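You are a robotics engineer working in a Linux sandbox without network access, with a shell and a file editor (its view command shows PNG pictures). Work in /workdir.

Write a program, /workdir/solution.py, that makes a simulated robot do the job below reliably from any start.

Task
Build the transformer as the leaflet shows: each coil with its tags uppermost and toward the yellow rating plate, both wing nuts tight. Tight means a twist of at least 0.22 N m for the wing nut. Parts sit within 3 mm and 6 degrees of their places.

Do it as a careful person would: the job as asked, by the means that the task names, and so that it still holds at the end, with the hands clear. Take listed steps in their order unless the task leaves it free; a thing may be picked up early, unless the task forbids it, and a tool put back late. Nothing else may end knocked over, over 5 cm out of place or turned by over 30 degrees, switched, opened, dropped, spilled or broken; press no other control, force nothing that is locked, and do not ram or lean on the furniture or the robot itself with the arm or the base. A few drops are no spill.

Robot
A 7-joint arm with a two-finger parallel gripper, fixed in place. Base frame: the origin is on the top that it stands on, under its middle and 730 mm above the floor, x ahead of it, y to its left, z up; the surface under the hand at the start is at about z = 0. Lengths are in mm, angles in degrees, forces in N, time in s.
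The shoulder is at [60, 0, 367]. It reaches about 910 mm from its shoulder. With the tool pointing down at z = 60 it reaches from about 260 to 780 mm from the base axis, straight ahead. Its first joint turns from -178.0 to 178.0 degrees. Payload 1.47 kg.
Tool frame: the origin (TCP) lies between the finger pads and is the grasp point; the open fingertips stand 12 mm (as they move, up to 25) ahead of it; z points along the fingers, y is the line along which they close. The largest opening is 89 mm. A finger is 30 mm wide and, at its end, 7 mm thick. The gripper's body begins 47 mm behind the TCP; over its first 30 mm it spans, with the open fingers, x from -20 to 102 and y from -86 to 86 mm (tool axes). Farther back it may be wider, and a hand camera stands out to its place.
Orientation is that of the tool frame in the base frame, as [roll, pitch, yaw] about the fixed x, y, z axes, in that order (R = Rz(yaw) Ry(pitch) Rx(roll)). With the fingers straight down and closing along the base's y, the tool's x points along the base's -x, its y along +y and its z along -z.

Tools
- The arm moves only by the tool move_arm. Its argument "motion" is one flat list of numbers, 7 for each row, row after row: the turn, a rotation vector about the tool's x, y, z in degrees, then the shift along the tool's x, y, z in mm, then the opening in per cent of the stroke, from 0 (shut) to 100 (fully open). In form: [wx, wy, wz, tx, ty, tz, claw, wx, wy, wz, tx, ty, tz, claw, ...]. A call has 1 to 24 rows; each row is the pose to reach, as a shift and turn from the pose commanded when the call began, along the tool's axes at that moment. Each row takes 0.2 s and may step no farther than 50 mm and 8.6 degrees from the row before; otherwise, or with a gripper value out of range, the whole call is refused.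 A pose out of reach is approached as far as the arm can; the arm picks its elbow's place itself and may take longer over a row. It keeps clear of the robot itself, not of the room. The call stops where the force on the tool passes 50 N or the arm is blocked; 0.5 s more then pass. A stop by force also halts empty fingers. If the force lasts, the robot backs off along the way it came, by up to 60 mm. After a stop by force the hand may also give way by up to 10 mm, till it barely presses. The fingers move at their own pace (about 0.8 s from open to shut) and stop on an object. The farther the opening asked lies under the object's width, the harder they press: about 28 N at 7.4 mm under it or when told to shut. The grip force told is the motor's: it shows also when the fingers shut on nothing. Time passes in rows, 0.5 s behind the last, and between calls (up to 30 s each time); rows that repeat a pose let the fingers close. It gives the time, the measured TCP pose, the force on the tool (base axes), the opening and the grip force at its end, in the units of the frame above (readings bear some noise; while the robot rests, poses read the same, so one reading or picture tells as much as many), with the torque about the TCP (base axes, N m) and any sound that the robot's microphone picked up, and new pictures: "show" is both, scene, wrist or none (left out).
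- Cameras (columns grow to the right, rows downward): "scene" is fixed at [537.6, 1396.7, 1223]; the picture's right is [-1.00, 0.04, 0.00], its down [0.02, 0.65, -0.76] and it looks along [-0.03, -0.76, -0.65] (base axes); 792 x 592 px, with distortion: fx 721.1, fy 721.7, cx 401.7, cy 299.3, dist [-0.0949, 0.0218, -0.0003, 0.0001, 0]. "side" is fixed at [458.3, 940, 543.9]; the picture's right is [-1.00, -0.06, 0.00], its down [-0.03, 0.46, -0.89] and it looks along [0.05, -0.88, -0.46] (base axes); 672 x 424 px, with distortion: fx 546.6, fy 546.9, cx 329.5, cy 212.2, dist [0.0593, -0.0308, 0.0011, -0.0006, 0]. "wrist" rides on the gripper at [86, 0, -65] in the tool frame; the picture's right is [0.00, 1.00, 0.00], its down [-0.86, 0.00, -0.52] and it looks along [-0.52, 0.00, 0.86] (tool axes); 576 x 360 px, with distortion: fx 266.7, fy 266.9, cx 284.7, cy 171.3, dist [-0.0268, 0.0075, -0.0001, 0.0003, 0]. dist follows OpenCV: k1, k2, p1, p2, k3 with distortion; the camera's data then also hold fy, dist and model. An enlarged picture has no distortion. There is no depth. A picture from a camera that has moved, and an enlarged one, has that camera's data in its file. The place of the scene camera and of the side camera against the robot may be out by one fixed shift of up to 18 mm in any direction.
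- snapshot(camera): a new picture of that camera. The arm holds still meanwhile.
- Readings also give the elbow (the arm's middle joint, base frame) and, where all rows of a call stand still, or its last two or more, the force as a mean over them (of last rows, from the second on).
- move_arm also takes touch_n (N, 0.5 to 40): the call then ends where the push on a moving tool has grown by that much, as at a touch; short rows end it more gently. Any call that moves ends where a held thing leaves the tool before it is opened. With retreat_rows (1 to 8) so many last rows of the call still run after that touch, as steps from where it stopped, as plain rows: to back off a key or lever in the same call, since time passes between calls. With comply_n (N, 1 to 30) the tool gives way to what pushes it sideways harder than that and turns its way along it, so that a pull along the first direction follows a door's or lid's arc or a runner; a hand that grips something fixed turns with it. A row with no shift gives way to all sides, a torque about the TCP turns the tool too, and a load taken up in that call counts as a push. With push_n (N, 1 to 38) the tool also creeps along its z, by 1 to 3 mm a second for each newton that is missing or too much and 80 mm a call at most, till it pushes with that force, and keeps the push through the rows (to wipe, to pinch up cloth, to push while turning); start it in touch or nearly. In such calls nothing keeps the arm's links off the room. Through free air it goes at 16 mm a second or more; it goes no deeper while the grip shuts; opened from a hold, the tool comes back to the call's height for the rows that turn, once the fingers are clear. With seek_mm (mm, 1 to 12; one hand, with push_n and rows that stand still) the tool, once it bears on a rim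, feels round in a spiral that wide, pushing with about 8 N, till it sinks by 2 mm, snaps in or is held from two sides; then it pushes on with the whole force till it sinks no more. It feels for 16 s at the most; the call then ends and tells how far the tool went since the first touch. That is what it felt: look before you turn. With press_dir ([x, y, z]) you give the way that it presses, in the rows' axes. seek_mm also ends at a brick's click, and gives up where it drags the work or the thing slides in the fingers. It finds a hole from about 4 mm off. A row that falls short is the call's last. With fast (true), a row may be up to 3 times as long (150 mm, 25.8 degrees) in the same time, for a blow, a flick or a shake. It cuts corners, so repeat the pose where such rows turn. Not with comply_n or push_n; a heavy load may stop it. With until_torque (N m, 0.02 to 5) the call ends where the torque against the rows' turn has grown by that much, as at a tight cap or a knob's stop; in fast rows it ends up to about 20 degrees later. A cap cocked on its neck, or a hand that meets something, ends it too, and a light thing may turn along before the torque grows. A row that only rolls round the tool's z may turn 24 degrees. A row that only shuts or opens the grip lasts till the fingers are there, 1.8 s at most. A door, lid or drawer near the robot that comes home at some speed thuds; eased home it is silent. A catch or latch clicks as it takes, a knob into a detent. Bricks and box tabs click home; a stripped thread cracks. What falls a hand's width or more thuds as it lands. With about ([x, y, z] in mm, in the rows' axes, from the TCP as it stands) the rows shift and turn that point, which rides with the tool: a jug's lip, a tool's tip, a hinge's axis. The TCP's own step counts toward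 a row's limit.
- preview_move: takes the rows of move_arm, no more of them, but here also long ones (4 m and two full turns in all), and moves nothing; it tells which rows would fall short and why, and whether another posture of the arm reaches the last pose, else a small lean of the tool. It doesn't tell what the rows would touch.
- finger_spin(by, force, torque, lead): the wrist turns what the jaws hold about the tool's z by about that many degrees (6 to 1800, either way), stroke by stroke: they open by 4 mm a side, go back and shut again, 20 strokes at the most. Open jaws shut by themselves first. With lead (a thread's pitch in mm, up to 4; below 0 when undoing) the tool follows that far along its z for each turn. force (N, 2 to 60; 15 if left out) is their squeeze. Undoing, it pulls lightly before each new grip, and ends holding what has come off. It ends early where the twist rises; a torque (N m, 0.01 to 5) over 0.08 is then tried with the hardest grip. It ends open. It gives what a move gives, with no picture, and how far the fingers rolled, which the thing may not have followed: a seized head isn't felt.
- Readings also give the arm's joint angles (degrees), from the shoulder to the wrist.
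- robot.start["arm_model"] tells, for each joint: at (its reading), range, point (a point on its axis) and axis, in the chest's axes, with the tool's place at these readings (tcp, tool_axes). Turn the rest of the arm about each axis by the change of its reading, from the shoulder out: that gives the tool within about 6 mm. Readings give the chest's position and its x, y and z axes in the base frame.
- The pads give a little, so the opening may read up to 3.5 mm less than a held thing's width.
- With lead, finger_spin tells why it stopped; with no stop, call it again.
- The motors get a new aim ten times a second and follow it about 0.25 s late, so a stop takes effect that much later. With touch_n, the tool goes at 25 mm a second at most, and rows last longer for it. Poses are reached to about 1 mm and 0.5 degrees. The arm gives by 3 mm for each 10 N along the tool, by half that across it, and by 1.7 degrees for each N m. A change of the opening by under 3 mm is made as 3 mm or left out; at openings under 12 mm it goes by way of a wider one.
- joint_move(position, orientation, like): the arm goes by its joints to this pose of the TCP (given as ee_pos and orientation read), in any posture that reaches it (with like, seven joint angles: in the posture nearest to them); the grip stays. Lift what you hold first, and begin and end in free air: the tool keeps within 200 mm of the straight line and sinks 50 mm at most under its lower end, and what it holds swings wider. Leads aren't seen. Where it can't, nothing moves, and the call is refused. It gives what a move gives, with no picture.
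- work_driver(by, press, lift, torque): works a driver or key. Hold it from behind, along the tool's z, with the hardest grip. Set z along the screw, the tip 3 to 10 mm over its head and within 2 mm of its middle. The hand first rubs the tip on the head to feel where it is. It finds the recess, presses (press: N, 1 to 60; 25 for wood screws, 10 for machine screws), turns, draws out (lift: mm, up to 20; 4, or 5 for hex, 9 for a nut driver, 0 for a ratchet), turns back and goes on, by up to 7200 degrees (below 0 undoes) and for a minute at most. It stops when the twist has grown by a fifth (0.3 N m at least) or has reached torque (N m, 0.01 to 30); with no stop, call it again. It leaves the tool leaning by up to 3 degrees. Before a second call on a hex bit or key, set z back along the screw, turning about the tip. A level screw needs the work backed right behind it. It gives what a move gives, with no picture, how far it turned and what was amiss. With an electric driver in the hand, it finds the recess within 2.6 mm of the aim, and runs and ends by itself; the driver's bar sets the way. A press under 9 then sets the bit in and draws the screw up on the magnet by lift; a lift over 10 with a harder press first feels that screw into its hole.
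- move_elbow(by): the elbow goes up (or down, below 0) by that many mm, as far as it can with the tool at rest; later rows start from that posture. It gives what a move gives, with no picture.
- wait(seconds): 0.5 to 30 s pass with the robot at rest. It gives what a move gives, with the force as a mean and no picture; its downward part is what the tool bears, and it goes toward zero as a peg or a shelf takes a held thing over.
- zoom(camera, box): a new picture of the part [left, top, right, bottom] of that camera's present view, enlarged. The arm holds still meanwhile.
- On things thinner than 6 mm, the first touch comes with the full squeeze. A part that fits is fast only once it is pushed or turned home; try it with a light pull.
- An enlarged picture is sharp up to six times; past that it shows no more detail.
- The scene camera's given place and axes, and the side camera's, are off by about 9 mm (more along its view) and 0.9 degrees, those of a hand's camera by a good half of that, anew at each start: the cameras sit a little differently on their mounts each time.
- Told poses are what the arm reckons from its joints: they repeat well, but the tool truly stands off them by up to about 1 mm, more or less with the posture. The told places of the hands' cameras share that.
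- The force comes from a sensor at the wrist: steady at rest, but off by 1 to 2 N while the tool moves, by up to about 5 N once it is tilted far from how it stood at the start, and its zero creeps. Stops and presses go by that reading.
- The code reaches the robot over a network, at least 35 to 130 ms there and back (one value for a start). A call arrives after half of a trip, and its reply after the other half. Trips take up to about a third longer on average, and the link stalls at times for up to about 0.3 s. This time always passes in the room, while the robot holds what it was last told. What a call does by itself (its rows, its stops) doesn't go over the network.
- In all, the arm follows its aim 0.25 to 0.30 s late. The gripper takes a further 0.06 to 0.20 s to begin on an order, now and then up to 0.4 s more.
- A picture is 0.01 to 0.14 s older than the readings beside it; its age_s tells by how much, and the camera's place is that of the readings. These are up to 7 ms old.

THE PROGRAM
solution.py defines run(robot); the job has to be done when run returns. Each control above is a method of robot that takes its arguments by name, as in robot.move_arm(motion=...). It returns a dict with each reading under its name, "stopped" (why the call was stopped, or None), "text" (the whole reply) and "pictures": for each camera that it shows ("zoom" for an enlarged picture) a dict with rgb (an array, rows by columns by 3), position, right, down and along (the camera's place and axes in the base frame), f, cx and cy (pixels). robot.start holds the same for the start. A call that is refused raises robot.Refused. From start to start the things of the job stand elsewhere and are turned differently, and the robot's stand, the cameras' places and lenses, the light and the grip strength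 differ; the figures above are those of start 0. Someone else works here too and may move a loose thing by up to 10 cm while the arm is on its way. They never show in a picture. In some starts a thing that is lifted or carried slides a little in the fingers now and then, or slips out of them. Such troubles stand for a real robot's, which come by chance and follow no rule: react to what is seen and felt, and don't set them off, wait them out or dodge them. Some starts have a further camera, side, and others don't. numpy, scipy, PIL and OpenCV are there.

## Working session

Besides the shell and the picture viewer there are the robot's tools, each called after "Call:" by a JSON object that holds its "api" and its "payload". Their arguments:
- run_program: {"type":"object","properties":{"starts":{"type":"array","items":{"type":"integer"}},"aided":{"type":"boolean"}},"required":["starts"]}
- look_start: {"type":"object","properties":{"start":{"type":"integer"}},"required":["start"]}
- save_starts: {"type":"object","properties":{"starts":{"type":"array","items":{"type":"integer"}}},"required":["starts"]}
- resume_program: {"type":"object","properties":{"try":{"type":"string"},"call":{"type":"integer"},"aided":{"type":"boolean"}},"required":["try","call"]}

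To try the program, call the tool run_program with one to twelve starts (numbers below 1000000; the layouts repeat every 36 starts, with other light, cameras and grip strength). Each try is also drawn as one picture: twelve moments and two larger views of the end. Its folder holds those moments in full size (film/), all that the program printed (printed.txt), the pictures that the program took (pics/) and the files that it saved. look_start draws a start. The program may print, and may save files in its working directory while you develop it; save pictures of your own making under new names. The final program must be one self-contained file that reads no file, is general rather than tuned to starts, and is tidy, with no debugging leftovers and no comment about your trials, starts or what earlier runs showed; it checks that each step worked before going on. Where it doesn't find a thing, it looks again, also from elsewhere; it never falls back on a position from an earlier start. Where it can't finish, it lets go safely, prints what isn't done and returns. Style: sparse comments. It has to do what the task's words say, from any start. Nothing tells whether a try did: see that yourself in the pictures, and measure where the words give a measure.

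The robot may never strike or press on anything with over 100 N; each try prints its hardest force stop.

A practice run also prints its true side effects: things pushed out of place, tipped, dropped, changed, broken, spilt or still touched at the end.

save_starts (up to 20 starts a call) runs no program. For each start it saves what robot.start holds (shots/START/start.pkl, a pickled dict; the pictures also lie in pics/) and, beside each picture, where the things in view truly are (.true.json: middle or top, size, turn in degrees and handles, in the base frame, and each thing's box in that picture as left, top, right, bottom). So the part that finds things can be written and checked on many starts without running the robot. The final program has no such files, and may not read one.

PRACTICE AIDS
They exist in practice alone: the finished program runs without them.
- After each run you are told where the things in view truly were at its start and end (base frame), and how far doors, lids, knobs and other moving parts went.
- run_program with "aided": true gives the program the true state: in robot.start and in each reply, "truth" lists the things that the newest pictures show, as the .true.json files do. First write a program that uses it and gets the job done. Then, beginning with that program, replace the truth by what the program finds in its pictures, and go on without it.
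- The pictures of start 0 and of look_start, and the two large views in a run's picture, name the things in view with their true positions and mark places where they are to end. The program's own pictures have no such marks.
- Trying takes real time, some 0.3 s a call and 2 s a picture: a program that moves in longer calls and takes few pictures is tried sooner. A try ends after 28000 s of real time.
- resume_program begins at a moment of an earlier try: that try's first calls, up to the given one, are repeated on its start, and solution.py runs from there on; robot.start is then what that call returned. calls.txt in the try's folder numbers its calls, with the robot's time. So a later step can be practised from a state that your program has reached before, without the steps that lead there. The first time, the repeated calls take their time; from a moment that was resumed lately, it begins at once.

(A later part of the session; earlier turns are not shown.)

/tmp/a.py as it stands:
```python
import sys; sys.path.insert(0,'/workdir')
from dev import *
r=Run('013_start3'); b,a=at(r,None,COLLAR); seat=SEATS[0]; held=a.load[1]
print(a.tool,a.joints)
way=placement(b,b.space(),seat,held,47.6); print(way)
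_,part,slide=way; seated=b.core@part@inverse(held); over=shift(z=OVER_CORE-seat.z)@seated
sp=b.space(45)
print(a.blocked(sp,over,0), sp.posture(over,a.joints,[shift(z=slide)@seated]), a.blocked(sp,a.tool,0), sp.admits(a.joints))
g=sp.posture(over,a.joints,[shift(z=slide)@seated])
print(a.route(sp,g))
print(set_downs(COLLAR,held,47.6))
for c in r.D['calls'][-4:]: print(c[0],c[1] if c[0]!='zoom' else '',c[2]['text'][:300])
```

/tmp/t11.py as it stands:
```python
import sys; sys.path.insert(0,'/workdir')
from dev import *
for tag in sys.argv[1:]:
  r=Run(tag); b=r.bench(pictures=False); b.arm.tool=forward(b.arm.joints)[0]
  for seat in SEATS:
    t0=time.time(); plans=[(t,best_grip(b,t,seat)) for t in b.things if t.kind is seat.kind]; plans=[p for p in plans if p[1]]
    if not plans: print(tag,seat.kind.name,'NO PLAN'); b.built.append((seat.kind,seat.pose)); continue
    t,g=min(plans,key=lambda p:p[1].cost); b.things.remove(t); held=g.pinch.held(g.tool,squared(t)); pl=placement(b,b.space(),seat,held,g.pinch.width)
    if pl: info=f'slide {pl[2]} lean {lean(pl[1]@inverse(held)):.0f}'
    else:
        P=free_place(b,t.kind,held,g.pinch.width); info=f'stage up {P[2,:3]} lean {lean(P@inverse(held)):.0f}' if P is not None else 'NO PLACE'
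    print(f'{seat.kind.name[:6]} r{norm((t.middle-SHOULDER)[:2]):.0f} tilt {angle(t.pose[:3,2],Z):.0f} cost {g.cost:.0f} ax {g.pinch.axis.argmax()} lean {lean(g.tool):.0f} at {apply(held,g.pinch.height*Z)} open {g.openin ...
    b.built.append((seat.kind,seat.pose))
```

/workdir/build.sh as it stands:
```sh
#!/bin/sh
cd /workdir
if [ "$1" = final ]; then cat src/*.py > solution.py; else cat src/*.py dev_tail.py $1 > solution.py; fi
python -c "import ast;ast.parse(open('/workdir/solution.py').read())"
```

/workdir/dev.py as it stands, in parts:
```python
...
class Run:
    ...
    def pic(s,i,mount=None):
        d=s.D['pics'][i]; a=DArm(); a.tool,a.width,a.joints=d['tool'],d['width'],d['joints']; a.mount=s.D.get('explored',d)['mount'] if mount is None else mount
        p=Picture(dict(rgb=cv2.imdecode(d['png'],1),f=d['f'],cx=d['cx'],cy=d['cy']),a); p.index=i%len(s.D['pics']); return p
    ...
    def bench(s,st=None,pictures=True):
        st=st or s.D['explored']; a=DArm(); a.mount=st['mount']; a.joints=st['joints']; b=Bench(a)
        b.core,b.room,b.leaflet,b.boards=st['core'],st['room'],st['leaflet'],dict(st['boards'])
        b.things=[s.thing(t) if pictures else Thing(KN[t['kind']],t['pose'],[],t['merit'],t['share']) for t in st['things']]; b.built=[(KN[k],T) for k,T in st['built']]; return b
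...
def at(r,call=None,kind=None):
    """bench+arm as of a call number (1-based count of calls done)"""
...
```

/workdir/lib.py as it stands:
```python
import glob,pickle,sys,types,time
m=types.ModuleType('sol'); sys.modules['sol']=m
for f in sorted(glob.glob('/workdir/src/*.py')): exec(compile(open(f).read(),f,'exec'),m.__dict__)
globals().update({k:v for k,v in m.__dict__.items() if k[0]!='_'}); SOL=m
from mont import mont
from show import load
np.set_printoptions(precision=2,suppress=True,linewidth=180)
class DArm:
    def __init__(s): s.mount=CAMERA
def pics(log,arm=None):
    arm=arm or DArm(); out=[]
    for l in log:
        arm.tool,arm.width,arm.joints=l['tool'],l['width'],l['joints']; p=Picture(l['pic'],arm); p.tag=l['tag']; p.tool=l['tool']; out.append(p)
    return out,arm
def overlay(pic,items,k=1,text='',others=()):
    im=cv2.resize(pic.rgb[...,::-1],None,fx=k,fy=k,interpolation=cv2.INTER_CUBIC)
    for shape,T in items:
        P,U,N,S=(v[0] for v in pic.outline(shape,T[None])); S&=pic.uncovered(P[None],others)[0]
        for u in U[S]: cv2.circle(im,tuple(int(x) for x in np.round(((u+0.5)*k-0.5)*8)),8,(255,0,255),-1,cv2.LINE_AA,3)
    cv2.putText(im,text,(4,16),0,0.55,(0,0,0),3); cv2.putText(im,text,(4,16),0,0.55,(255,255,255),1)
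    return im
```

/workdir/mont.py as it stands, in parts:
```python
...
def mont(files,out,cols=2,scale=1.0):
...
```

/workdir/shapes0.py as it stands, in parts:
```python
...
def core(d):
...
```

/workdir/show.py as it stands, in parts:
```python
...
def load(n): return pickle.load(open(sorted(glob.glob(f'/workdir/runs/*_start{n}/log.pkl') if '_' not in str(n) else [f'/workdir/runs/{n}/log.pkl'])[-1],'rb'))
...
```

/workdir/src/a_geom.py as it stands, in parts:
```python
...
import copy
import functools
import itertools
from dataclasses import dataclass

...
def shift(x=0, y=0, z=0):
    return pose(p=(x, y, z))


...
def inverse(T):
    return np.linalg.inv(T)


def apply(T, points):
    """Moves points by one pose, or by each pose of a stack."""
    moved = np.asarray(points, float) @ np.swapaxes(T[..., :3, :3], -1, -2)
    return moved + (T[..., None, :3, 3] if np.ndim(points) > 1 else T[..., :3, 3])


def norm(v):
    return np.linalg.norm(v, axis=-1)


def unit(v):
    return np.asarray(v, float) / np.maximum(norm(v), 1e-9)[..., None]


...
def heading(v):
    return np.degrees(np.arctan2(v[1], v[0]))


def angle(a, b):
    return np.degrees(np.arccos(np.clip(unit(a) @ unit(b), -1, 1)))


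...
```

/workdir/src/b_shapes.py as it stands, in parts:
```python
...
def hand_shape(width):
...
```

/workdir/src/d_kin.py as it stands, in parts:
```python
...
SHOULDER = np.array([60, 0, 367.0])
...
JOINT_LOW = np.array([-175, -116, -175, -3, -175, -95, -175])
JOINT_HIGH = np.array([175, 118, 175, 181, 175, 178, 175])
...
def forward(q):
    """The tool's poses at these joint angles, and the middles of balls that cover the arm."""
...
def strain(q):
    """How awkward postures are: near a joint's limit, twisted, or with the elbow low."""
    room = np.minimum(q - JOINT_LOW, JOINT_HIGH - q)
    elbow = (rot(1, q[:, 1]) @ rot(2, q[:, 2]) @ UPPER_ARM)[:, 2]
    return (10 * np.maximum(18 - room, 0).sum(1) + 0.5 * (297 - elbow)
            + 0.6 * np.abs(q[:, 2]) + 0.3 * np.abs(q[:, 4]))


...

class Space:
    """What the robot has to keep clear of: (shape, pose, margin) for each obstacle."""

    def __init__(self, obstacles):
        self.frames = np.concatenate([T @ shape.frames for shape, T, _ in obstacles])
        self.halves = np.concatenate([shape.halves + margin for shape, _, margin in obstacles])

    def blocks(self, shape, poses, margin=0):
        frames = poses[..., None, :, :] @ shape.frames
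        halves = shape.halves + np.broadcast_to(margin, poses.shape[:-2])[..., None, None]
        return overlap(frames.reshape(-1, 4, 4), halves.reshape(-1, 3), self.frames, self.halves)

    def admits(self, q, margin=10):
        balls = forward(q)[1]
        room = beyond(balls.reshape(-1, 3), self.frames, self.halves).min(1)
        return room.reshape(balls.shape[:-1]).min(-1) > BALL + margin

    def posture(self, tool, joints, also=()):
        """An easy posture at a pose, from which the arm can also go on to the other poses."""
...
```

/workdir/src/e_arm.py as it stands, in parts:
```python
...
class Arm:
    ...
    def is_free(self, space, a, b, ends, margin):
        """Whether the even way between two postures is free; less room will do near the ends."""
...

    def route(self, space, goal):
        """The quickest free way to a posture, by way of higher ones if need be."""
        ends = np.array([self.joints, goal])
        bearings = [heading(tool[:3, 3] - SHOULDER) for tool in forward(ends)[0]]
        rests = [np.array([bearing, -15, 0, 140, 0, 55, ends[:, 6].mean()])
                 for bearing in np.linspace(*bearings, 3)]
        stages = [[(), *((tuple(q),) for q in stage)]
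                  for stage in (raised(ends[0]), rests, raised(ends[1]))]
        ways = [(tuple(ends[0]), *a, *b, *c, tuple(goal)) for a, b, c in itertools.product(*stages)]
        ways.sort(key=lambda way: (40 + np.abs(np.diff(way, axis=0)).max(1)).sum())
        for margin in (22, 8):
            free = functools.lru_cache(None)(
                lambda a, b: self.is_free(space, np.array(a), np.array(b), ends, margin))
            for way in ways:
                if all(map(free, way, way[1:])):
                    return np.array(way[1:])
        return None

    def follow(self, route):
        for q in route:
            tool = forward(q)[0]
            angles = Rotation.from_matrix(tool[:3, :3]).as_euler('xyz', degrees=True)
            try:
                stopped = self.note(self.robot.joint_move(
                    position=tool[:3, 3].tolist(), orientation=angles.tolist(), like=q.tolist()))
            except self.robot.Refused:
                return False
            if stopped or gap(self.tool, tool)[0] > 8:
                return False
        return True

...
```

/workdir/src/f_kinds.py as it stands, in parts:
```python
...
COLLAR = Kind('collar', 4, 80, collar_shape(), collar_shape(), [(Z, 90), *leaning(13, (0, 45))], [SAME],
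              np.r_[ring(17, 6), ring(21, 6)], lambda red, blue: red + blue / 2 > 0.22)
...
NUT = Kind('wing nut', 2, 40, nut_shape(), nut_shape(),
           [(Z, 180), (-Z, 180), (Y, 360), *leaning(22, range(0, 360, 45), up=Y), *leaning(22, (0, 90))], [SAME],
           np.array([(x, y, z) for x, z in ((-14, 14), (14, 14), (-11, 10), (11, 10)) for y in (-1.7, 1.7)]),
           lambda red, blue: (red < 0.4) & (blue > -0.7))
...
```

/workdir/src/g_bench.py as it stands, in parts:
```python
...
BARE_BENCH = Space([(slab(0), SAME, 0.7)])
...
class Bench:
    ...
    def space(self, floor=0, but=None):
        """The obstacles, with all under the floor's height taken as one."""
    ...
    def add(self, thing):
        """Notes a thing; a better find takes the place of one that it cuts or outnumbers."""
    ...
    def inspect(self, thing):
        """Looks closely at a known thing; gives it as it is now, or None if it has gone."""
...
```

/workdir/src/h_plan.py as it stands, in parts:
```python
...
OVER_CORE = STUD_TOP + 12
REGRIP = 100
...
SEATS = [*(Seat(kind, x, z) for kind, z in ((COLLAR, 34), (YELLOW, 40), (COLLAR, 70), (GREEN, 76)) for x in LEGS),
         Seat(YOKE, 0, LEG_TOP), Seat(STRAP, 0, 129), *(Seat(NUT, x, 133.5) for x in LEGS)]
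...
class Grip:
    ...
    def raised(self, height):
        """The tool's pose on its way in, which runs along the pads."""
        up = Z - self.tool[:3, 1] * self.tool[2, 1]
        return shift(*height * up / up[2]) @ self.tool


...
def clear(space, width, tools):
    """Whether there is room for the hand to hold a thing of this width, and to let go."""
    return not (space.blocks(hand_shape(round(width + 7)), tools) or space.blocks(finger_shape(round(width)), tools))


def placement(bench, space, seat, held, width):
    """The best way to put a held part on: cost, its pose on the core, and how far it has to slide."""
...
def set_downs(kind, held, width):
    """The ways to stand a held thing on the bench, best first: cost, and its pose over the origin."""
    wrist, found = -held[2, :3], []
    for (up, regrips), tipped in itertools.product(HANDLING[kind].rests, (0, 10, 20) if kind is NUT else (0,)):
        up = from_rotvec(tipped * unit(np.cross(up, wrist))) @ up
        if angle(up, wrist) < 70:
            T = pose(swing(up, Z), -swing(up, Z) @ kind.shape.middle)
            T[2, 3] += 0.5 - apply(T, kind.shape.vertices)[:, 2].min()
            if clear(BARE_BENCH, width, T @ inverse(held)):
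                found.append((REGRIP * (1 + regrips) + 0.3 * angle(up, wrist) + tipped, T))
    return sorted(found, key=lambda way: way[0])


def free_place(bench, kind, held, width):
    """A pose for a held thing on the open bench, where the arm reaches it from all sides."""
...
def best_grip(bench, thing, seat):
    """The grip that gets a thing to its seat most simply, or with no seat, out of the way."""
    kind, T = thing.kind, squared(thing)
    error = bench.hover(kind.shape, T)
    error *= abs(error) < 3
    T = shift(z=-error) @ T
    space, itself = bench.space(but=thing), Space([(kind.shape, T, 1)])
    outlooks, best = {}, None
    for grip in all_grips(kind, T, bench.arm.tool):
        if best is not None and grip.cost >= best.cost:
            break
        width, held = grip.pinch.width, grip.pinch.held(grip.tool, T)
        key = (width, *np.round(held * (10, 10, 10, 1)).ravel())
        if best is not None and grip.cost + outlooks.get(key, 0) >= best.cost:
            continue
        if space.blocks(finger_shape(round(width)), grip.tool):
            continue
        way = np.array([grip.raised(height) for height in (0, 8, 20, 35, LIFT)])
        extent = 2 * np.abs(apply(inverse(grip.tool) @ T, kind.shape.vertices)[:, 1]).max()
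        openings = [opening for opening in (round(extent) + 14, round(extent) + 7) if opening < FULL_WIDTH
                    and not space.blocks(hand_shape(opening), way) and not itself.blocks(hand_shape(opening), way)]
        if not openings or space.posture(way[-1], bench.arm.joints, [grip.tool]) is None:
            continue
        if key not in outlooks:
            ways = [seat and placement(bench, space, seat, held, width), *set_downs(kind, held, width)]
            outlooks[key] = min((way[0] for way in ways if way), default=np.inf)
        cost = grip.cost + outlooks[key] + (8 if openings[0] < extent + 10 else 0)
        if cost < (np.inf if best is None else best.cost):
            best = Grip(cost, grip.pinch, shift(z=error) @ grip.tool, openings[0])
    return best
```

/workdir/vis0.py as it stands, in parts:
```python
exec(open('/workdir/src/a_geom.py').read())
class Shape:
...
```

```bash
cd /workdir && cat >> /tmp/a.py <<'EOF'
print('----')
def diag(a,space,A,B,ends,margin):
    q = np.linspace(A, B, int(norm(B - A) / 1.8) + 3); tools = forward(q)[0]; path = tools[:, :3, 3]
    margins = np.minimum(2 * norm(q[:, None] - ends).min(1) - 5, margin)
    return dict(bow=norm(np.cross(path - path[0], unit(path[-1] - path[0]))).max().round(), sink=(min(path[0, 2], path[-1, 2])-path[:, 2].min()).round(), arm=space.admits(q, margins).all(), hand=space.blocks(hand_shape(48),tools,margins), load=space.blocks(a.load[0],tools@a.load[1],margins))
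ends=np.array([a.joints,g])
for q in raised(a.joints): print(q, forward(q)[0][:3,3], diag(a,sp,a.joints,q,ends,8))
print(diag(a,sp,a.joints,g,ends,8))
bearings = [heading(tool[:3, 3] - SHOULDER) for tool in forward(ends)[0]]
rests = [np.array([bearing, -15, 0, 140, 0, 55, ends[:, 6].mean()]) for bearing in np.linspace(*bearings, 3)]
for R in rests:
  print('rest',R,forward(R)[0][:3,3],diag(a,sp,a.joints,R,ends,8),diag(a,sp,R,g,ends,8))
  for q in raised(a.joints): print('   ',diag(a,sp,q,R,ends,8))
for i,c in enumerate(r.D['calls']):
    if c[0]=='joint_move': print(i,np.array(c[1]['like']),np.array(c[2]['joint angles']),c[2]['time_s'])
EOF
python /tmp/a.py | sed -n '/----/,$p' | sed 's/np.float64//g; s/np.True_/T/g; s/np.False_/F/g'
```

```text
----
{'bow': (128.0), 'sink': (0.0), 'arm': T, 'hand': True, 'load': True}
rest [ -61.24  -15.      0.    140.      0.     55.   -103.3 ] [ 240.87 -329.51  283.74] {'bow': (116.0), 'sink': (0.0), 'arm': T, 'hand': True, 'load': False} {'bow': (38.0), 'sink': (0.0), 'arm': T, 'hand': False, 'load': False}
rest [ -37.56  -15.      0.    140.      0.     55.   -103.3 ] [ 357.95 -229.16  283.74] {'bow': (122.0), 'sink': (0.0), 'arm': T, 'hand': True, 'load': False} {'bow': (17.0), 'sink': (0.0), 'arm': T, 'hand': False, 'load': False}
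rest [ -13.89  -15.      0.    140.      0.     55.   -103.3 ] [424.89 -90.25 283.74] {'bow': (157.0), 'sink': (0.0), 'arm': T, 'hand': False, 'load': False} {'bow': (6.0), 'sink': (0.0), 'arm': T, 'hand': False, 'load': False}
0 [  0.   -18.51   0.   145.3    0.    38.21   0.  ] [  0.  -18.7   0.1 145.5  -0.2  38.1   0.3] 3.0
3 [ -16.12  -31.33   -5.43  167.88   -4.11   43.4  -120.  ] [ -16.3  -31.6   -5.3  168.1   -3.8   43.4 -120.2] 7.5
5 [-20.73 -15.     0.   140.     0.    55.   -80.1 ] [-22.3 -14.9   1.3 140.    0.7  55.  -80.7] 9.2
6 [-16.12 -31.33  -5.43 167.88  -4.11  43.4  -40.  ] [-15.8 -31.3  -5.8 167.9  -4.4  43.3 -39.9] 10.8
8 [-20.78 -15.     0.   140.     0.    55.     0.05] [-22.2 -14.9   1.2 139.9   0.6  55.2  -0.5] 12.6
9 [-16.12 -31.33  -5.43 167.88  -4.11  43.4   40.  ] [-16.3 -31.4  -5.1 168.   -4.1  43.3  40.4] 14.1
11 [-20.76 -15.     0.   140.     0.    55.    80.2 ] [-23.2 -14.9   2.4 139.9   0.6  55.1  79.8] 15.9
12 [-16.12 -31.33  -5.43 167.88  -4.11  43.4  120.  ] [-17.4 -31.4  -3.9 167.9  -3.2  43.4 119.2] 17.5
14 [ -95.24  -19.54    4.93  146.81 -114.8   -66.19   60.  ] [ -92.9  -19.6    2.9  146.7 -115.4  -65.6   60.2] 22.8
16 [ -42.44   11.78   -4.99  150.14 -106.33  -59.41   21.  ] [ -42.3   11.9   -5.1  150.3 -106.1  -59.5   20.6] 26.8
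27 [ -56.71  -12.47   -3.56  156.93 -125.11  -70.92   36.  ] [ -55.   -12.6   -5.4  157.  -125.2  -70.6   36.1] 51.6
28 [-42.13 -15.     0.   140.     0.    55.    14.8 ] [-42.1 -15.    0.  140.   -0.1  55.1  14.9] 55.2
29 [-81.56 -17.66   0.36 143.14  -1.21  47.59   9.  ] [-79.3 -17.5  -2.1 143.1  -1.8  47.6   9.3] 56.8
38 [-76.74 -19.45   3.03 144.42   5.88  49.04 -33.  ] [-75.4 -19.5   1.8 144.6   5.4  48.8 -32.9] 68.2
46 [ -96.     13.79   44.85  154.55  147.6   -18.28 -156.  ] [ -99.1   14.3   48.8  155.2  144.2  -18.5 -152. ] 89.4
```

```bash
cd /workdir && python - <<'EOF'
import re
def sub(f,a,b,n=1):
    s=open(f).read(); assert s.count(a)>=1,(f,a); open(f,'w').write(s.replace(a,b,n))
sub('src/a_geom.py','import functools\n','import functools\nimport heapq\n')
s=open('src/e_arm.py').read()
i=s.index('    def route(self'); j=s.index('    def follow(self')
s=s[:i]+'''    def route(self, space, goal):
        """The quickest free way to a posture, by way of others if need be."""
        ends = np.array([self.joints, goal])
        bearings = [heading(tool[:3, 3] - SHOULDER) for tool in forward(ends)[0]]
        rests = [(bearing, -15, 0, 140, 0, 55, ends[:, 6].mean()) for bearing in np.linspace(*bearings, 3)]
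        plain = np.array([*ends, *rests, *raised(ends[0]), *raised(ends[1])])
        for margin, detours in ((22, False), (8, False), (8, True)):
            nodes = np.r_[plain, scattered(ends[0]), scattered(ends[1])] if detours else plain
            costs = np.abs(nodes[:, None] - nodes).max(2) + 40 - 40 * np.eye(len(nodes))
            queue, reached = [(0, 0, [0])], set()
            while queue:
                _, spent, way = heapq.heappop(queue)
                here = way[-1]
                if here in reached or reached and not self.is_free(space, *nodes[way[-2:]], ends, margin):
                    continue
                if here == 1:
                    return nodes[way[1:]]
                reached.add(here)
                for k, cost in enumerate(spent + costs[here]):
                    heapq.heappush(queue, (cost + costs[k, 1], cost, way + [k]))
        return None

'''+s[j:]
open('src/e_arm.py','w').write(s)
sub('src/d_kin.py','''class Space:''','''def scattered(joints):
    """Some postures about the given one, with the tool higher or farther out."""
    q = joints + np.random.default_rng(0).normal(size=(200, 7)) * (15, 15, 15, 15, 25, 20, 30)
    q = q[((q > JOINT_LOW + 6) & (q < JOINT_HIGH - 6)).all(1)]
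    moves = forward(q)[0][:, :3, 3] - forward(joints)[0][:3, 3]
    outward = unit((forward(joints)[0][:3, 3] - SHOULDER) * (1, 1, 0))
    return q[np.argsort(-unit(moves) @ (Z + 0.3 * outward))[:15]]


class Space:''')
sub('src/h_plan.py','''            T[2, 3] += 0.5 - apply(T, kind.shape.vertices)[:, 2].min()
            if clear(BARE_BENCH, width, T @ inverse(held)):
                found.append((REGRIP * (1 + regrips) + 0.3 * angle(up, wrist) + tipped, T))
''','''            T[2, 3] -= apply(T, kind.shape.vertices)[:, 2].min()
            for fall in (0.5,) if kind is NUT else (0.5, 3, 6):
                if clear(BARE_BENCH, width, shift(z=fall) @ T @ inverse(held)):
                    cost = REGRIP * (1 + regrips) + 0.3 * angle(up, wrist) + tipped + 5 * fall
                    found.append((cost, shift(z=fall) @ T))
                    break
''')
sub('src/h_plan.py','''        if best is not None and grip.cost >= best.cost:
            break
''','''        if best is not None and (grip.cost >= best.cost or len(outlooks) > 8 and best.cost < REGRIP):
            break
''')
sub('src/h_plan.py','''        if not openings or space.posture(way[-1], bench.arm.joints, [grip.tool]) is None:
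            continue
''','''        posture = space.posture(way[-1], bench.arm.joints, [grip.tool]) if openings else None
        if posture is None:
            continue
''')
sub('src/h_plan.py','''(8 if openings[0] < extent + 10 else 0)''','''(8 if openings[0] < extent + 10 else 0) + 0.1 * strain(posture[None])[0]''')
EOF
cat > /tmp/a.py <<'EOF'
import sys; sys.path.insert(0,'/workdir')
from dev import *
r=Run('013_start3'); b,a=at(r,None,COLLAR); seat=SEATS[0]; held=a.load[1]
way=placement(b,b.space(),seat,held,47.6)
_,part,slide=way; seated=b.core@part@inverse(held); over=shift(z=OVER_CORE-seat.z)@seated
sp=b.space(45)
g=sp.posture(over,a.joints,[shift(z=slide)@seated])
t0=time.time();print(a.route(sp,g),time.time()-t0)
print(free_place(b,COLLAR,held,47.6))
EOF
python /tmp/a.py; python /tmp/t11.py 013_start3
```

```text
[[ -93.16   -0.15   89.79  137.36   97.17  -42.68 -103.98]
 [ -17.23  -20.13    3.94  165.95    2.07   34.79  -60.  ]] 0.5041871070861816
[[  0.5    0.87   0.   391.77]
 [ -0.87   0.5    0.   269.03]
 [  0.     0.     1.     6.  ]
 [  0.     0.     0.     1.  ]]
collar r366 tilt 2 cost 12 ax 0 lean 0 at [ 0.    0.   16.91] open 62 | slide 43 lean 0 | 7.5s
collar r428 tilt 1 cost 14 ax 0 lean 0 at [-0.    0.   16.91] open 62 | slide 43 lean 0 | 5.7s
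yellow r438 tilt 1 cost 16 ax 0 lean 0 at [0.   0.   9.56] open 64 | slide 46 lean 0 | 1.3s
yellow r442 tilt 5 cost 17 ax 0 lean 5 at [-0.    0.    9.56] open 64 | slide 46 lean 0 | 0.7s
collar r242 tilt 0 cost 12 ax 0 lean 0 at [ 0.    0.   16.91] open 62 | slide 7 lean 0 | 4.0s
collar r206 tilt 0 cost 13 ax 0 lean 0 at [ 0.    0.   16.91] open 62 | slide 7 lean 0 | 2.1s
green  r328 tilt 2 cost 4 ax 0 lean 0 at [-0.   -0.   12.56] open 64 | slide 10 lean 0 | 0.7s
green  r542 tilt 0 cost 12 ax 0 lean 0 at [ 0.    0.   12.56] open 64 | slide 10 lean 0 | 0.6s
yoke r554 tilt 0 cost 10 ax 1 lean 0 at [-0.    0.   15.84] open 39 | slide 0 lean 0 | 0.7s
strap r364 tilt 1 cost 4 ax 1 lean 0 at [ 0.    0.   18.63] open 44 | slide 0 lean 0 | 0.3s
wing n r290 tilt 1 cost 7 ax 1 lean 0 at [-0.   -0.   20.48] open 29 | slide 0.0 lean 0 | 2.4s
013_start3 wing nut NO PLAN
```

```bash
cd /workdir && ./build.sh
```

```text
(no output)
```

Call:
{"api": "run_program", "payload": {"starts": [3], "aided": true}}

```text
start 3: the program ran to its end; ended at 307 s after 217 calls; force stops 0; side effects: tr collar is still touched; picture: runs/014_start3/film.png
truly, at the start (base frame, mm): fibre collar middle [420.0, 61.0, 19.0], turned -127.0 degrees; fibre collar middle [469.0, 124.0, 19.0], turned -127.0 degrees; yellow coil middle [500.0, 29.0, 24.0], turned -91.0 degrees; green coil middle [595.0, 75.0, 21.0], turned 58.0 degrees; fibre collar middle [159.0, -180.0, 19.0], turned -135.0 degrees; fibre collar middle [103.0, -237.0, 19.0], turned -135.0 degrees; yellow coil middle [39.0, -437.0, 15.0], turned 27.0 degrees; green coil middle [173.0, -307.0, 21.0], turned -135.0 degrees; laminated yoke middle [578.0, 196.0, 21.0], turned 59.0 degrees; clamp strap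 middle [99.0, -361.0, 20.0], turned -45.0 degrees; wing nut middle [393.0, 151.0, 8.0], turned -59.0 degrees; wing nut middle [25.0, -286.0, 20.0], turned -135.0 degrees; yoke board middle [131.0, -272.0, 10.0], turned -135.0 degrees; transformer leaflet middle [387.0, -365.0, 133.0], turned -141.0 degrees; transformer core middle [304.0, -92.0, 70.0], turned -135.0 degrees
truly, at the end (base frame, mm): fibre collar middle [329.0, -66.0, 39.0], turned -45.0 degrees; fibre collar middle [279.0, -117.0, 39.0], turned -136.0 degrees; yellow coil middle [325.0, -63.0, 57.0], turned -135.0 degrees; green coil middle [595.0, 75.0, 21.0], turned 58.0 degrees; fibre collar middle [159.0, -180.0, 19.0], turned -135.0 degrees; fibre collar middle [103.0, -236.0, 143.0], turned -135.0 degrees; yellow coil middle [275.0, -114.0, 57.0], turned -135.0 degrees; green coil middle [173.0, -307.0, 21.0], turned -135.0 degrees; laminated yoke middle [578.0, 196.0, 21.0], turned 59.0 degrees; clamp strap middle [99.0, -361.0, 20.0], turned -45.0 degrees; wing nut middle [393.0, 151.0, 8.0], turned -59.0 degrees; wing nut middle [25.0, -286.0, 20.0], turned -135.0 degrees; yoke board middle [131.0, -272.0, 10.0], turned -135.0 degrees; transformer core middle [304.0, -92.0, 70.0], turned -135.0 degrees; transformer leaflet middle [387.0, -365.0, 133.0], turned -141.0 degrees
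explored t=85 pics=42 things=12 boards=2 leaflet=True
n install
    self.recover()
    ~~~~~~~~~~~~^^
  File "solution.py", line 1791, in recover
    self.set_down()
    ~~~~~~~~~~~~~^^
  File "solution.py", line 1842, in g
    try: r = f(self, *a, **k)
             ~^^^^^^^^^^^^^^^
  File "solution.py", line 1658, in set_down
    self.carry(shift(z=LIFT) @ place @ inverse(held), place @ inverse(held))
    ~~~~~~~~~~^^^^^^^^^^^^^^^^^^^^^^^^^^^^^^^^^^^^^^^^^^^^^^^^^^^^^^^^^^^^^^
  File "solution.py", line 1645, in carry
    raise Trouble('no way with the part' if self.holding() else 'the part slipped out')
<run_path>.Trouble: no way with the part

t=307 real=513 cpu=101 calls=215
```

```bash
cd /workdir && sed -n '/install ====/,$p' runs/014_start3/debug.txt | cut -c1-170 | grep -v '^  \(File\|  \)' | head -120
```

```text
[58 85s] install ======== collar -36 34
[58 85s] choose -> collar [420.6  61.3  19.3] tilt 0 yaw 53 m151 s0.79 p[8, 18] cost 12 axis [1. 0. 0.] lean 0 tcp [420.6  61.3  36.2] open 62
[61 104s] add collar [421.   60.8  19.6] tilt 0 yaw 53 m146 s0.78 p[8, 18, 42]
[61 104s] review 43
[63 108s] approach -> cost 12 axis [1. 0. 0.] lean 0 tcp [421.   60.8  36.5] open 62
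[64 110s] lower -> short 0.2 z 36.7 F [ 0.  -0.1  0. ]
[68 114s] hold True held [ 0.5  0.2 19.6] rot [0.  0.3 0.1] w 48.0 moved [0.5 0.1] s0.79 p45
[68 114s] take -> held [ 0.5  0.2 19.6] rot [0.  0.3 0.1] w 48.0
[71 118s] hold True held [ 0.6  0.1 19.7] rot [-0.1  0.1  0.1] w 48.0 moved [0.2 0.3] s0.74 p46
[72 118s] core True [304.4 -92.2   0.4] -135.5 d [-0.2  0.1  0.4] s0.76 p47
[74 122s] lower -> short 0.1 z 129.2 F [-0.1  0.   0. ]
[75 122s] hold True held [ 0.5  0.2 19.8] rot [ 0.1 -0.1  0.1] w 48.0 moved [0.1 0.3] s0.68 p48
[76 122s] core True [304.8 -91.6   0.6] -135.3 d [0.3 0.6 0.2] s0.69 p49
[77 123s] slide_on slide 43 lean 0 off [ -0.2  -0.3 107.7]
[78 126s] lower -> short 0.2 z 120.2 F [-0.9 -0.6 -0.1]
[79 127s] lower -> short 0.3 z 97.8 F [-2.7 -2.1  1. ]
[79 127s] slide_on -> True
[79 127s] put_on -> True
[82 131s] check_seated -> [ 0.5 -0.   3.1] [ 0.3 -3.4  0.7] m107 s0.80 p50
[82 131s] install ======== collar 36 34
[82 131s] choose -> collar [469.4 125.   19.8] tilt 0 yaw 143 m159 s0.82 p[9, 19] cost 14 axis [1. 0. 0.] lean 0 tcp [469.4 125.   36.7] open 62
[85 139s] add collar [469.5 124.   19.7] tilt 1 yaw 143 m132 s0.75 p[9, 19, 51]
[85 139s] review 52
[87 142s] approach -> cost 14 axis [1. 0. 0.] lean 0 tcp [469.5 124.   36.6] open 62
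[88 145s] lower -> short -0.7 z 35.9 F [-0.1  0.1 -0.1]
[92 148s] hold True held [ 0.5  0.1 19.2] rot [-0.4 -0.2  0.1] w 48.0 moved [0.2 0.4] s0.79 p54
[92 148s] take -> held [ 0.5  0.1 19.2] rot [-0.4 -0.2  0.1] w 48.0
[95 152s] hold True held [ 0.7  0.2 19.2] rot [-0.4 -0.4 -0.1] w 48.0 moved [0.1 0.3] s0.71 p55
[96 152s] core True [304.3 -92.3   0.6] -134.7 d [-0.4 -0.7 -0. ] s0.67 p56
[98 156s] lower -> short 0.2 z 129.1 F [-0.1  0.1  0.1]
[99 156s] hold True held [ 0.6  0.2 19.3] rot [-0.5 -0.4 -0. ] w 48.0 moved [0.1 0.1] s0.70 p57
[100 156s] core True [304.3 -92.3   0.7] -135.1 d [-0.  -0.   0.1] s0.67 p58
[103 158s] slide_on slide 46 lean 1 off [  0.4   0.1 108. ]
[104 161s] lower -> short 0.2 z 119.8 F [ 0.1  0.1 -0.2]
[105 162s] lower -> short -0.4 z 99.7 F [ 0.   0.2 -0.1]
[105 162s] slide_on -> True
[105 162s] put_on -> True
[108 166s] check_seated -> [0.1 0.4 2.9] [-0.2 -0.2 -1.4] m104 s0.79 p59
[108 166s] install ======== yellow coil -36 40
[108 166s] choose -> yellow coil [499.8  29.   24.4] tilt 0 yaw -91 m256 s0.74 p[12, 22] cost 15 axis [1. 0. 0.] lean 0 tcp [505.4  28.9  34. ] open 64
[112 172s] add yellow coil [500.4  28.9  24.7] tilt 0 yaw -91 m251 s0.76 p[12, 22, 60]
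[112 172s] review 61
[114 176s] approach -> cost 13 axis [1. 0. 0.] lean 0 tcp [505.9  28.8  34.2] open 64
[115 179s] lower -> short -0.3 z 33.9 F [-0.1  0.3  0.2]
[119 182s] hold True held [-0.3 -0.  24. ] rot [0.3 0.2 0.4] w 50.0 moved [1.4 0.6] s0.69 p63
[119 182s] take -> held [-0.3 -0.  24. ] rot [0.3 0.2 0.4] w 50.0
[122 186s] hold True held [-0.2 -0.  30.3] rot [-0.1  1.1  0.3] w 50.0 moved [6.3 1. ] s0.72 p64
[123 186s] core True [303.5 -92.2   0.5] -135.1 d [-0.8  0.2 -0.2] s0.73 p65
[124 186s] hold True held [-0.3 -0.  30.3] rot [-0.   1.   0.3] w 50.0 moved [0.1 0.1] s0.71 p66
[125 186s] core True [303.4 -92.2   0.5] -135.1 d [-0.1  0.   0. ] s0.74 p67
[126 186s] hold True held [-0.3 -0.  30.3] rot [-0.   1.   0.3] w 50.0 moved [0. 0.] s0.70 p68
[127 186s] core True [303.4 -92.2   0.6] -135.1 d [-0.   0.   0.1] s0.73 p69
[128 186s] hold True held [-0.3 -0.  30.4] rot [-0.1  1.1  0.3] w 50.0 moved [0.  0.1] s0.71 p70
[129 186s] core True [303.3 -92.2   0.7] -135.1 d [-0.  -0.   0.1] s0.72 p71
[130 186s] hold True held [-0.3 -0.  30.3] rot [-0.1  1.   0.3] w 50.0 moved [0.  0.1] s0.71 p72
[131 186s] core True [303.3 -92.1   0.7] -135.2 d [-0.1  0.   0. ] s0.72 p73
[132 186s] hold True held [-0.3 -0.  30.3] rot [-0.1  1.1  0.3] w 50.0 moved [0. 0.] s0.71 p74
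[133 186s] core True [303.3 -92.1   0.8] -135.1 d [ 0. -0.  0.] s0.73 p75
[133 186s] put_on -> False
[136 194s] hold True held [-0.2  0.  30.3] rot [-0.2  0.8  0.3] w 50.0 moved [0.  0.3] s0.74 p76
[138 199s]   stop: move_arm stopped in row 10: the force on the tool changed by as much as was ask  [ 0.   0.2 -1.8]
[138 199s] lower -> short 0.9 z 31.7 F [ 0.   0.2 -1.8]
[141 203s] add yellow coil [393.  266.5  15.7] tilt 0 yaw -60 m273 s0.84 p[77]
[141 203s] set_down -> [398.  269.7   1.4]
[141 203s] choose -> yellow coil [393.  266.5  15.7] tilt 0 yaw -60 m273 s0.84 p[77] cost 13 axis [1. 0. 0.] lean 0 tcp [397.8 269.2  25.3] open 64
[144 208s] add yellow coil [393.1 266.8  15.8] tilt 0 yaw -60 m269 s0.84 p[77, 78]
[144 208s] review 79
[146 211s] approach -> cost 13 axis [1. 0. 0.] lean 0 tcp [397.9 269.6  25.4] open 64
[147 214s] lower -> short -0.7 z 24.7 F [0.  0.  0.2]
[151 218s] hold True held [ 0.  -0.  23.8] rot [-0.   0.2  0.1] w 50.0 moved [1.1 0.2] s0.75 p81
[151 218s] take -> held [ 0.  -0.  23.8] rot [-0.   0.2  0.1] w 50.0
[154 222s] hold True held [-0.2 -0.  23.9] rot [0.  0.1 0.1] w 50.0 moved [0.2 0.1] s0.71 p82
[155 222s] core True [304.2 -92.4   0.9] -135.1 d [ 0.9 -0.2  0.1] s0.71 p83
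[157 227s] lower -> short -0.2 z 133.3 F [ 0.1  0.1 -1.8]
[158 227s] hold True held [-0.1 -0.1 23.8] rot [0.1 0.2 0.2] w 50.0 moved [0.1 0.1] s0.71 p84
[159 227s] core True [304.7 -92.4   0.9] -135.0 d [ 0.5 -0.1 -0. ] s0.72 p85
[159 227s] slide_on slide 46 lean 1 off [ -0.2  -0.3 108.9]
[160 230s] lower -> short 2.3 z 126.3 F [-2.4  0.9  6.1]
[160 230s] slide_on -> False
[162 232s] hold True held [-0.2 -0.  23.9] rot [0.  0.1 0.1] w 50.0 moved [0.1 0.2] s0.71 p86
[163 232s] core True [304.3 -92.5   0.9] -135.0 d [-0.3 -0.   0. ] s0.73 p87
[165 235s] lower -> short 0.1 z 133.6 F [ 0.   0.  -1.8]
[166 235s] hold True held [-0.1 -0.  23.8] rot [0.  0.2 0.2] w 50.0 moved [0.1 0.2] s0.71 p88
[167 235s] core True [304.5 -92.4   0.7] -134.8 d [ 0.1  0.1 -0.2] s0.75 p89
[170 239s] slide_on slide 46 lean 1 off [  0.5   0.1 107.9]
[171 241s] lower -> short 0.7 z 124.9 F [ 0.2  0.2 -1.8]
[172 242s] lower -> short -0.8 z 109.9 F [ 0.   0.4 -1.8]
[172 242s] slide_on -> True
[172 242s] put_on -> True
[175 246s] check_seated -> [0.7 0.4 3.3] [ 1.3  0.2 -0.2] m154 s0.73 p90
[175 246s] install ======== yellow coil 36 40
[175 246s] choose -> yellow coil [  38.2 -437.6   16.1] tilt 1 yaw 27 m272 s0.86 p[31, 38] cost 17 axis [1. 0. 0.] lean 0 tcp [  35.7 -432.7   25.6] open 64
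[179 252s] add yellow coil [  38.7 -437.9   15.9] tilt 1 yaw 27 m258 s0.84 p[31, 38, 91]
[179 252s] review 92
[181 256s] approach -> cost 17 axis [1. 0. 0.] lean 0 tcp [  36.1 -433.    25.4] open 64
[182 258s] lower -> short 0.8 z 26.2 F [0.1 0.  0.2]
[186 262s] hold True held [ 0.1 -0.  25.3] rot [-0.1  0.5  0.3] w 50.0 moved [0.1 0.4] s0.74 p94
[186 262s] take -> held [ 0.1 -0.  25.3] rot [-0.1  0.5  0.3] w 50.0
[189 266s] hold True held [-0.  -0.  25.4] rot [-0.1  0.6  0.3] w 50.0 moved [0.2 0.2] s0.68 p95
[190 266s] core True [304.5 -92.4   0.3] -135.3 d [ 0.1  0.  -0.4] s0.77 p96
[192 270s] lower -> short 0.3 z 135.2 F [ 0.1 -0.1 -1.6]
[193 270s] hold True held [ 0.1 -0.1 25.4] rot [-0.   0.7  0.3] w 50.0 moved [0.1 0.1] s0.66 p97
[194 270s] core True [304.5 -92.5   0.2] -135.3 d [-0.1 -0.1 -0.1] s0.70 p98
[194 270s] slide_on slide 43 lean 1 off [ -0.1   0.2 109.5]
[195 273s] lower -> short 0.4 z 125.9 F [-0.1  0.1 -1.8]
[196 275s] lower -> short -0.5 z 108.5 F [-0.1  0.  -2. ]
[196 275s] slide_on -> True
[196 275s] put_on -> True
[199 278s] check_seated -> [-0.1  0.4  2.9] [-0.2  0.1  0.1] m158 s0.76 p99
[199 278s] install ======== collar -36 70
[199 278s] choose -> collar [ 102.6 -237.6   19.4] tilt 0 yaw 45 m162 s0.82 p[30, 37] cost 11 axis [1. 0. 0.] lean 0 tcp [ 102.6 -237.6   36.3] open 62
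[205 294s] add collar [ 103.1 -237.6   19.5] tilt 0 yaw 45 m143 s0.78 p[30, 37, 100]
[205 294s] review 101
[207 296s] approach -> cost 11 axis [1. 0. 0.] lean 0 tcp [ 103.1 -237.6   36.4] open 62
[208 300s] lower -> short -0.4 z 36.0 F [0.1 0.  0.2]
[212 303s] hold True held [ 0.5  0.  19.3] rot [-0.4  0.4  0.3] w 48.0 moved [0.4 0.9] s0.70 p103
[212 303s] take -> held [ 0.5  0.  19.3] rot [-0.4  0.4  0.3] w 48.0
[213 305s] REFUSED joint_move it found no way there; nothing moved
[214 306s] put_on TROUBLE no way with the part
[214 306s] REFUSED joint_move it found no way there; nothing moved
```

View /workdir/runs/014_start3/film.png

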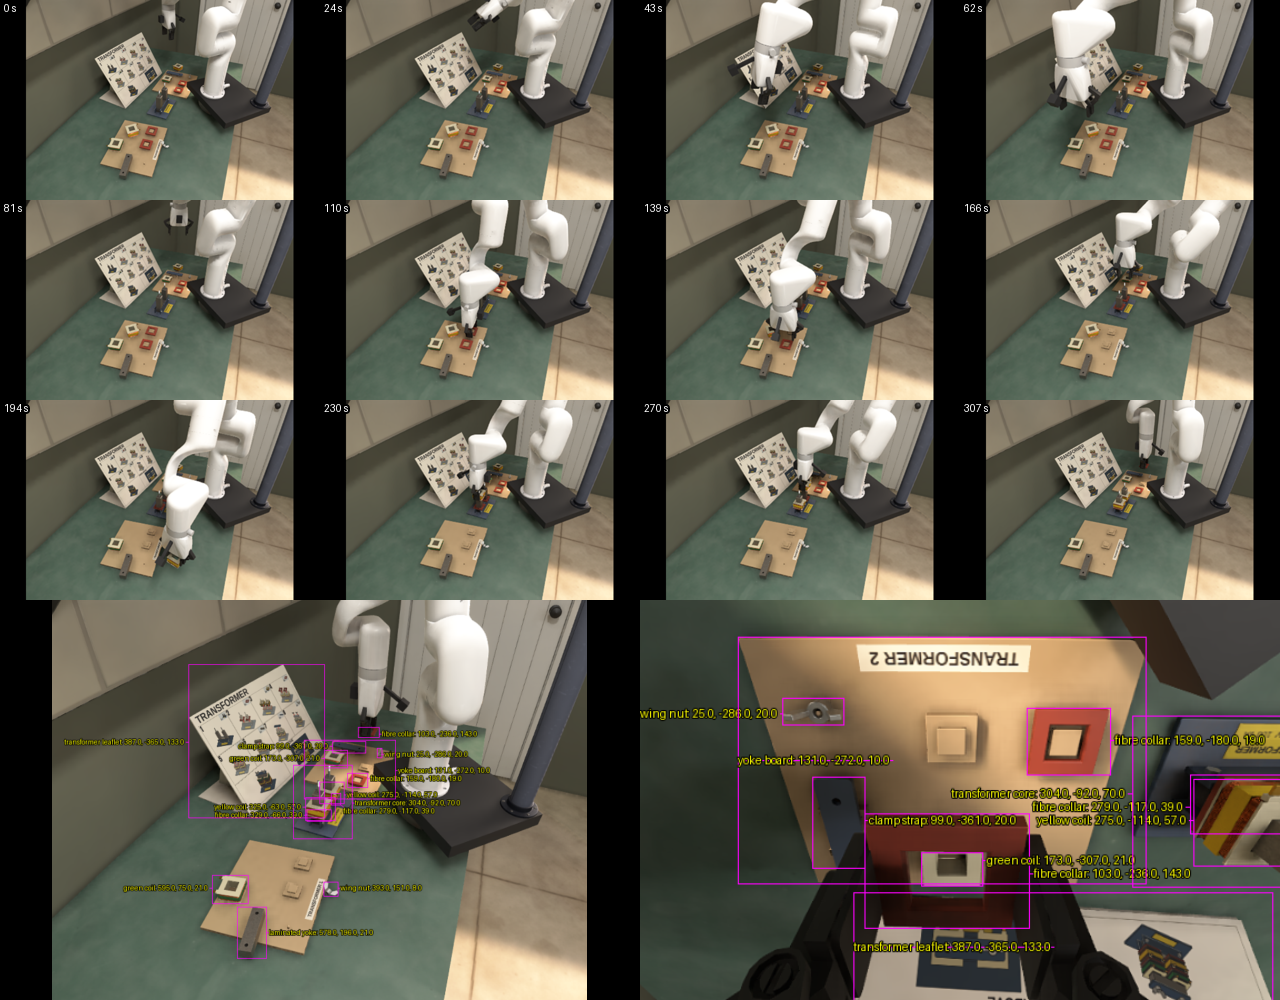

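```bash
cd /workdir && tail -12 runs/014_start3/calls.txt | cut -c1-330; cat > /tmp/a.py <<'EOF'
import sys; sys.path.insert(0,'/workdir')
from dev import *
r=Run('014_start3')
for i,c in enumerate(r.D['calls']):
    if i>196 and c[0]=='joint_move': print(i,np.array(c[1]['like']),np.array(c[2]['joint angles']),c[2]['time_s'])
    elif i>196 and 'joint angles' in c[2]: print(i,c[0],c[2]['ee_pos'],c[2]['joint angles'])
b,a=at(r,None,COLLAR)
for i in (158,159,160,169,170,171):
    c=r.D['calls'][i]
    if 'ee_pos' in c[2]: print(i,c[0],apply(inverse(b.core),np.array(c[2]['ee_pos'])),c[2]['orientation'],c[2]['force'],c[2]['moment'])
mont([overlay(r.pic(i),[]) for i in (50,59,90,99)],2) if 0 else None
import inspect; print(inspect.getsource(mont))
EOF
python /tmp/a.py
```

```text
204 293.8 s move_arm
205 293.9 s zoom
206 294.4 s zoom
207 296.4 s move_arm
208 299.5 s move_arm
209 299.5 s zoom
210 301.0 s move_arm
211 302.7 s move_arm
212 302.7 s zoom
213 304.7 s joint_move
214 305.8 s move_arm
215 307.3 s move_arm
197 move_arm [279.0, -117.3, 194.2] [-17.5, -34.4, -12.9, 171.0, -11.2, 42.6, -155.2]
199 [ -28.15  -15.      0.    140.      0.     55.   -109.1 ] [ -25.2  -14.9   -2.9  140.    -0.9   55.  -108.4] 283.4
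200 [ -79.84  -15.      0.    140.      0.     55.   -109.1 ] [ -76.5  -15.1   -3.1  140.    -1.    55.  -108.4] 286.0
201 [ -20.16    6.71  -63.83  144.81 -168.82  -32.72  -48.  ] [ -20.3    6.6  -63.4  144.9 -169.   -32.7  -47.5] 290.3
202 [ -57.59   16.91  -29.25  146.21 -156.13  -20.57  -63.  ] [ -56.3   17.2  -31.2  146.4 -154.1  -20.9  -65.5] 292.6
203 move_arm [102.6, -237.3, 91.2] [-56.3, 17.2, -31.2, 146.4, -154.0, -20.9, -65.5]
206 move_arm [103.2, -237.4, 92.1] [-55.2, 16.8, -31.8, 146.7, -154.5, -20.5, -64.5]
207 move_arm [103.2, -237.5, 36.0] [-74.5, 26.3, -14.6, 145.6, -144.8, -11.1, -77.5]
209 move_arm [103.3, -237.5, 36.2] [-74.5, 26.2, -14.6, 145.7, -144.8, -11.1, -77.5]
210 move_arm [103.1, -237.2, 90.7] [-55.2, 17.6, -32.2, 146.3, -153.5, -21.1, -66.3]
212 [ -18.05    7.99  -66.65  144.78 -166.53  -33.14  -51.  ] [ -19.     8.   -66.   144.8 -166.3  -33.2  -51.5] 304.7
213 move_arm [103.0, -237.0, 160.6] [-19.0, 8.0, -65.9, 144.7, -166.3, -33.2, -51.5]
214 move_arm [103.0, -237.0, 160.6] [-19.0, 8.0, -65.9, 144.7, -166.3, -33.2, -51.5]
159 move_arm [-36.63   0.69 126.23] [179.6, 0.7, -44.7] [-2.4, 0.9, 6.1] [-0.04, 0.14, -0.07]
160 move_arm [-36.02   0.53 174.83] [179.8, 0.6, -44.6] [0.1, 0.1, -1.9] [0.0, 0.0, 0.0]
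169 move_arm [-35.9    0.55 132.13] [179.7, 0.9, -44.6] [0.1, 0.2, -1.9] [-0.01, 0.01, 0.0]
170 move_arm [-35.85   0.06 124.83] [179.7, 0.8, -44.6] [0.2, 0.2, -1.8] [-0.01, 0.01, 0.0]
171 move_arm [-36.05   0.64 109.83] [179.7, 0.8, -44.6] [0.0, 0.4, -1.8] [0.0, 0.02, 0.0]
def mont(files,out,cols=2,scale=1.0):
    ims=[cv2.imread(f) if isinstance(f,str) else f for f in files]
    ims=[cv2.resize(i,None,fx=scale,fy=scale,interpolation=cv2.INTER_CUBIC if scale>1 else cv2.INTER_AREA) for i in ims]
    h=max(i.shape[0] for i in ims); w=max(i.shape[1] for i in ims)
    rows=(len(ims)+cols-1)//cols
    M=np.zeros((rows*h,cols*w,3),np.uint8)
    for k,i in enumerate(ims):
        M[(k//cols)*h:(k//cols)*h+i.shape[0],(k%cols)*w:(k%cols)*w+i.shape[1]]=i
    cv2.imwrite(out,M)
```

```bash
cd /workdir && cat > /tmp/a.py <<'EOF'
import sys; sys.path.insert(0,'/workdir')
from dev import *
r=Run('014_start3')
b,a=at(r,211,COLLAR); seat=SEATS[4]; held=a.load[1]
def diag(A,B):
    q = np.linspace(A, B, 40); tools,balls = forward(q); path = tools[:, :3, 3]
    d=path[-1]-path[0]; t=np.clip((path-path[0])@d/(d@d),0,1)
    return dict(bow=norm(path-path[0]-t[:,None]*d).max().round(), sink=(min(path[0, 2], path[-1, 2])-path[:, 2].min()).round(),end=path[-1].round(),minr=norm(path[:,:2]-(60,0)).min().round())
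for n in (211,214):
    b,a=at(r,n,COLLAR)
    _,part,slide=placement(b,b.space(),seat,held,47.6); seated=b.core@part@inverse(held); over=shift(z=OVER_CORE-seat.z)@seated
    sp=b.space(45); g=sp.posture(over,a.joints,[shift(z=slide)@seated]); R=a.route(sp,g); print(a.joints); 
    for A,B in zip([a.joints,*R],R): print(B,diag(A,B))
mont([overlay(r.pic(i),[]) for i in (50,59,90,99)],'v/a.png',2)
EOF
python /tmp/a.py| sed 's/np.float64//g'; grep -c . runs/014_start3/printed.txt; python -c "
import json;t=json.load(open('/workdir/shots/0/pics/000_scene.true.json'));print(t.keys());print([ (k,v) for k,v in t.items() if k!='things'])"
```

```text
[ -55.2   17.6  -32.2  146.3 -153.5  -21.1  -66.3]
[ -18.05    7.99  -66.65  144.78 -166.53  -33.14  -51.  ] {'bow': (5.0), 'sink': (0.0), 'end': array([ 103., -237.,  161.]), 'minr': (241.0)}
[-79.71 -15.     0.   140.     0.    55.   -61.65] {'bow': (117.0), 'sink': (2.0), 'end': array([ 127., -370.,  284.]), 'minr': (241.0)}
[-12.43 -21.36  -1.26 165.66  -1.97  36.22 -57.  ] {'bow': (61.0), 'sink': (0.0), 'end': array([331., -67., 178.]), 'minr': (279.0)}
[ -19.     8.   -65.9  144.7 -166.3  -33.2  -51.5]
[-79.69 -15.     0.   140.     0.    55.   -54.25] {'bow': (118.0), 'sink': (2.0), 'end': array([ 127., -370.,  284.]), 'minr': (241.0)}
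[-12.43 -21.36  -1.26 165.66  -1.97  36.22 -57.  ] {'bow': (61.0), 'sink': (0.0), 'end': array([331., -67., 178.]), 'minr': (279.0)}
17
dict_keys(['time_s', 'things'])
[('time_s', 0.0)]
```

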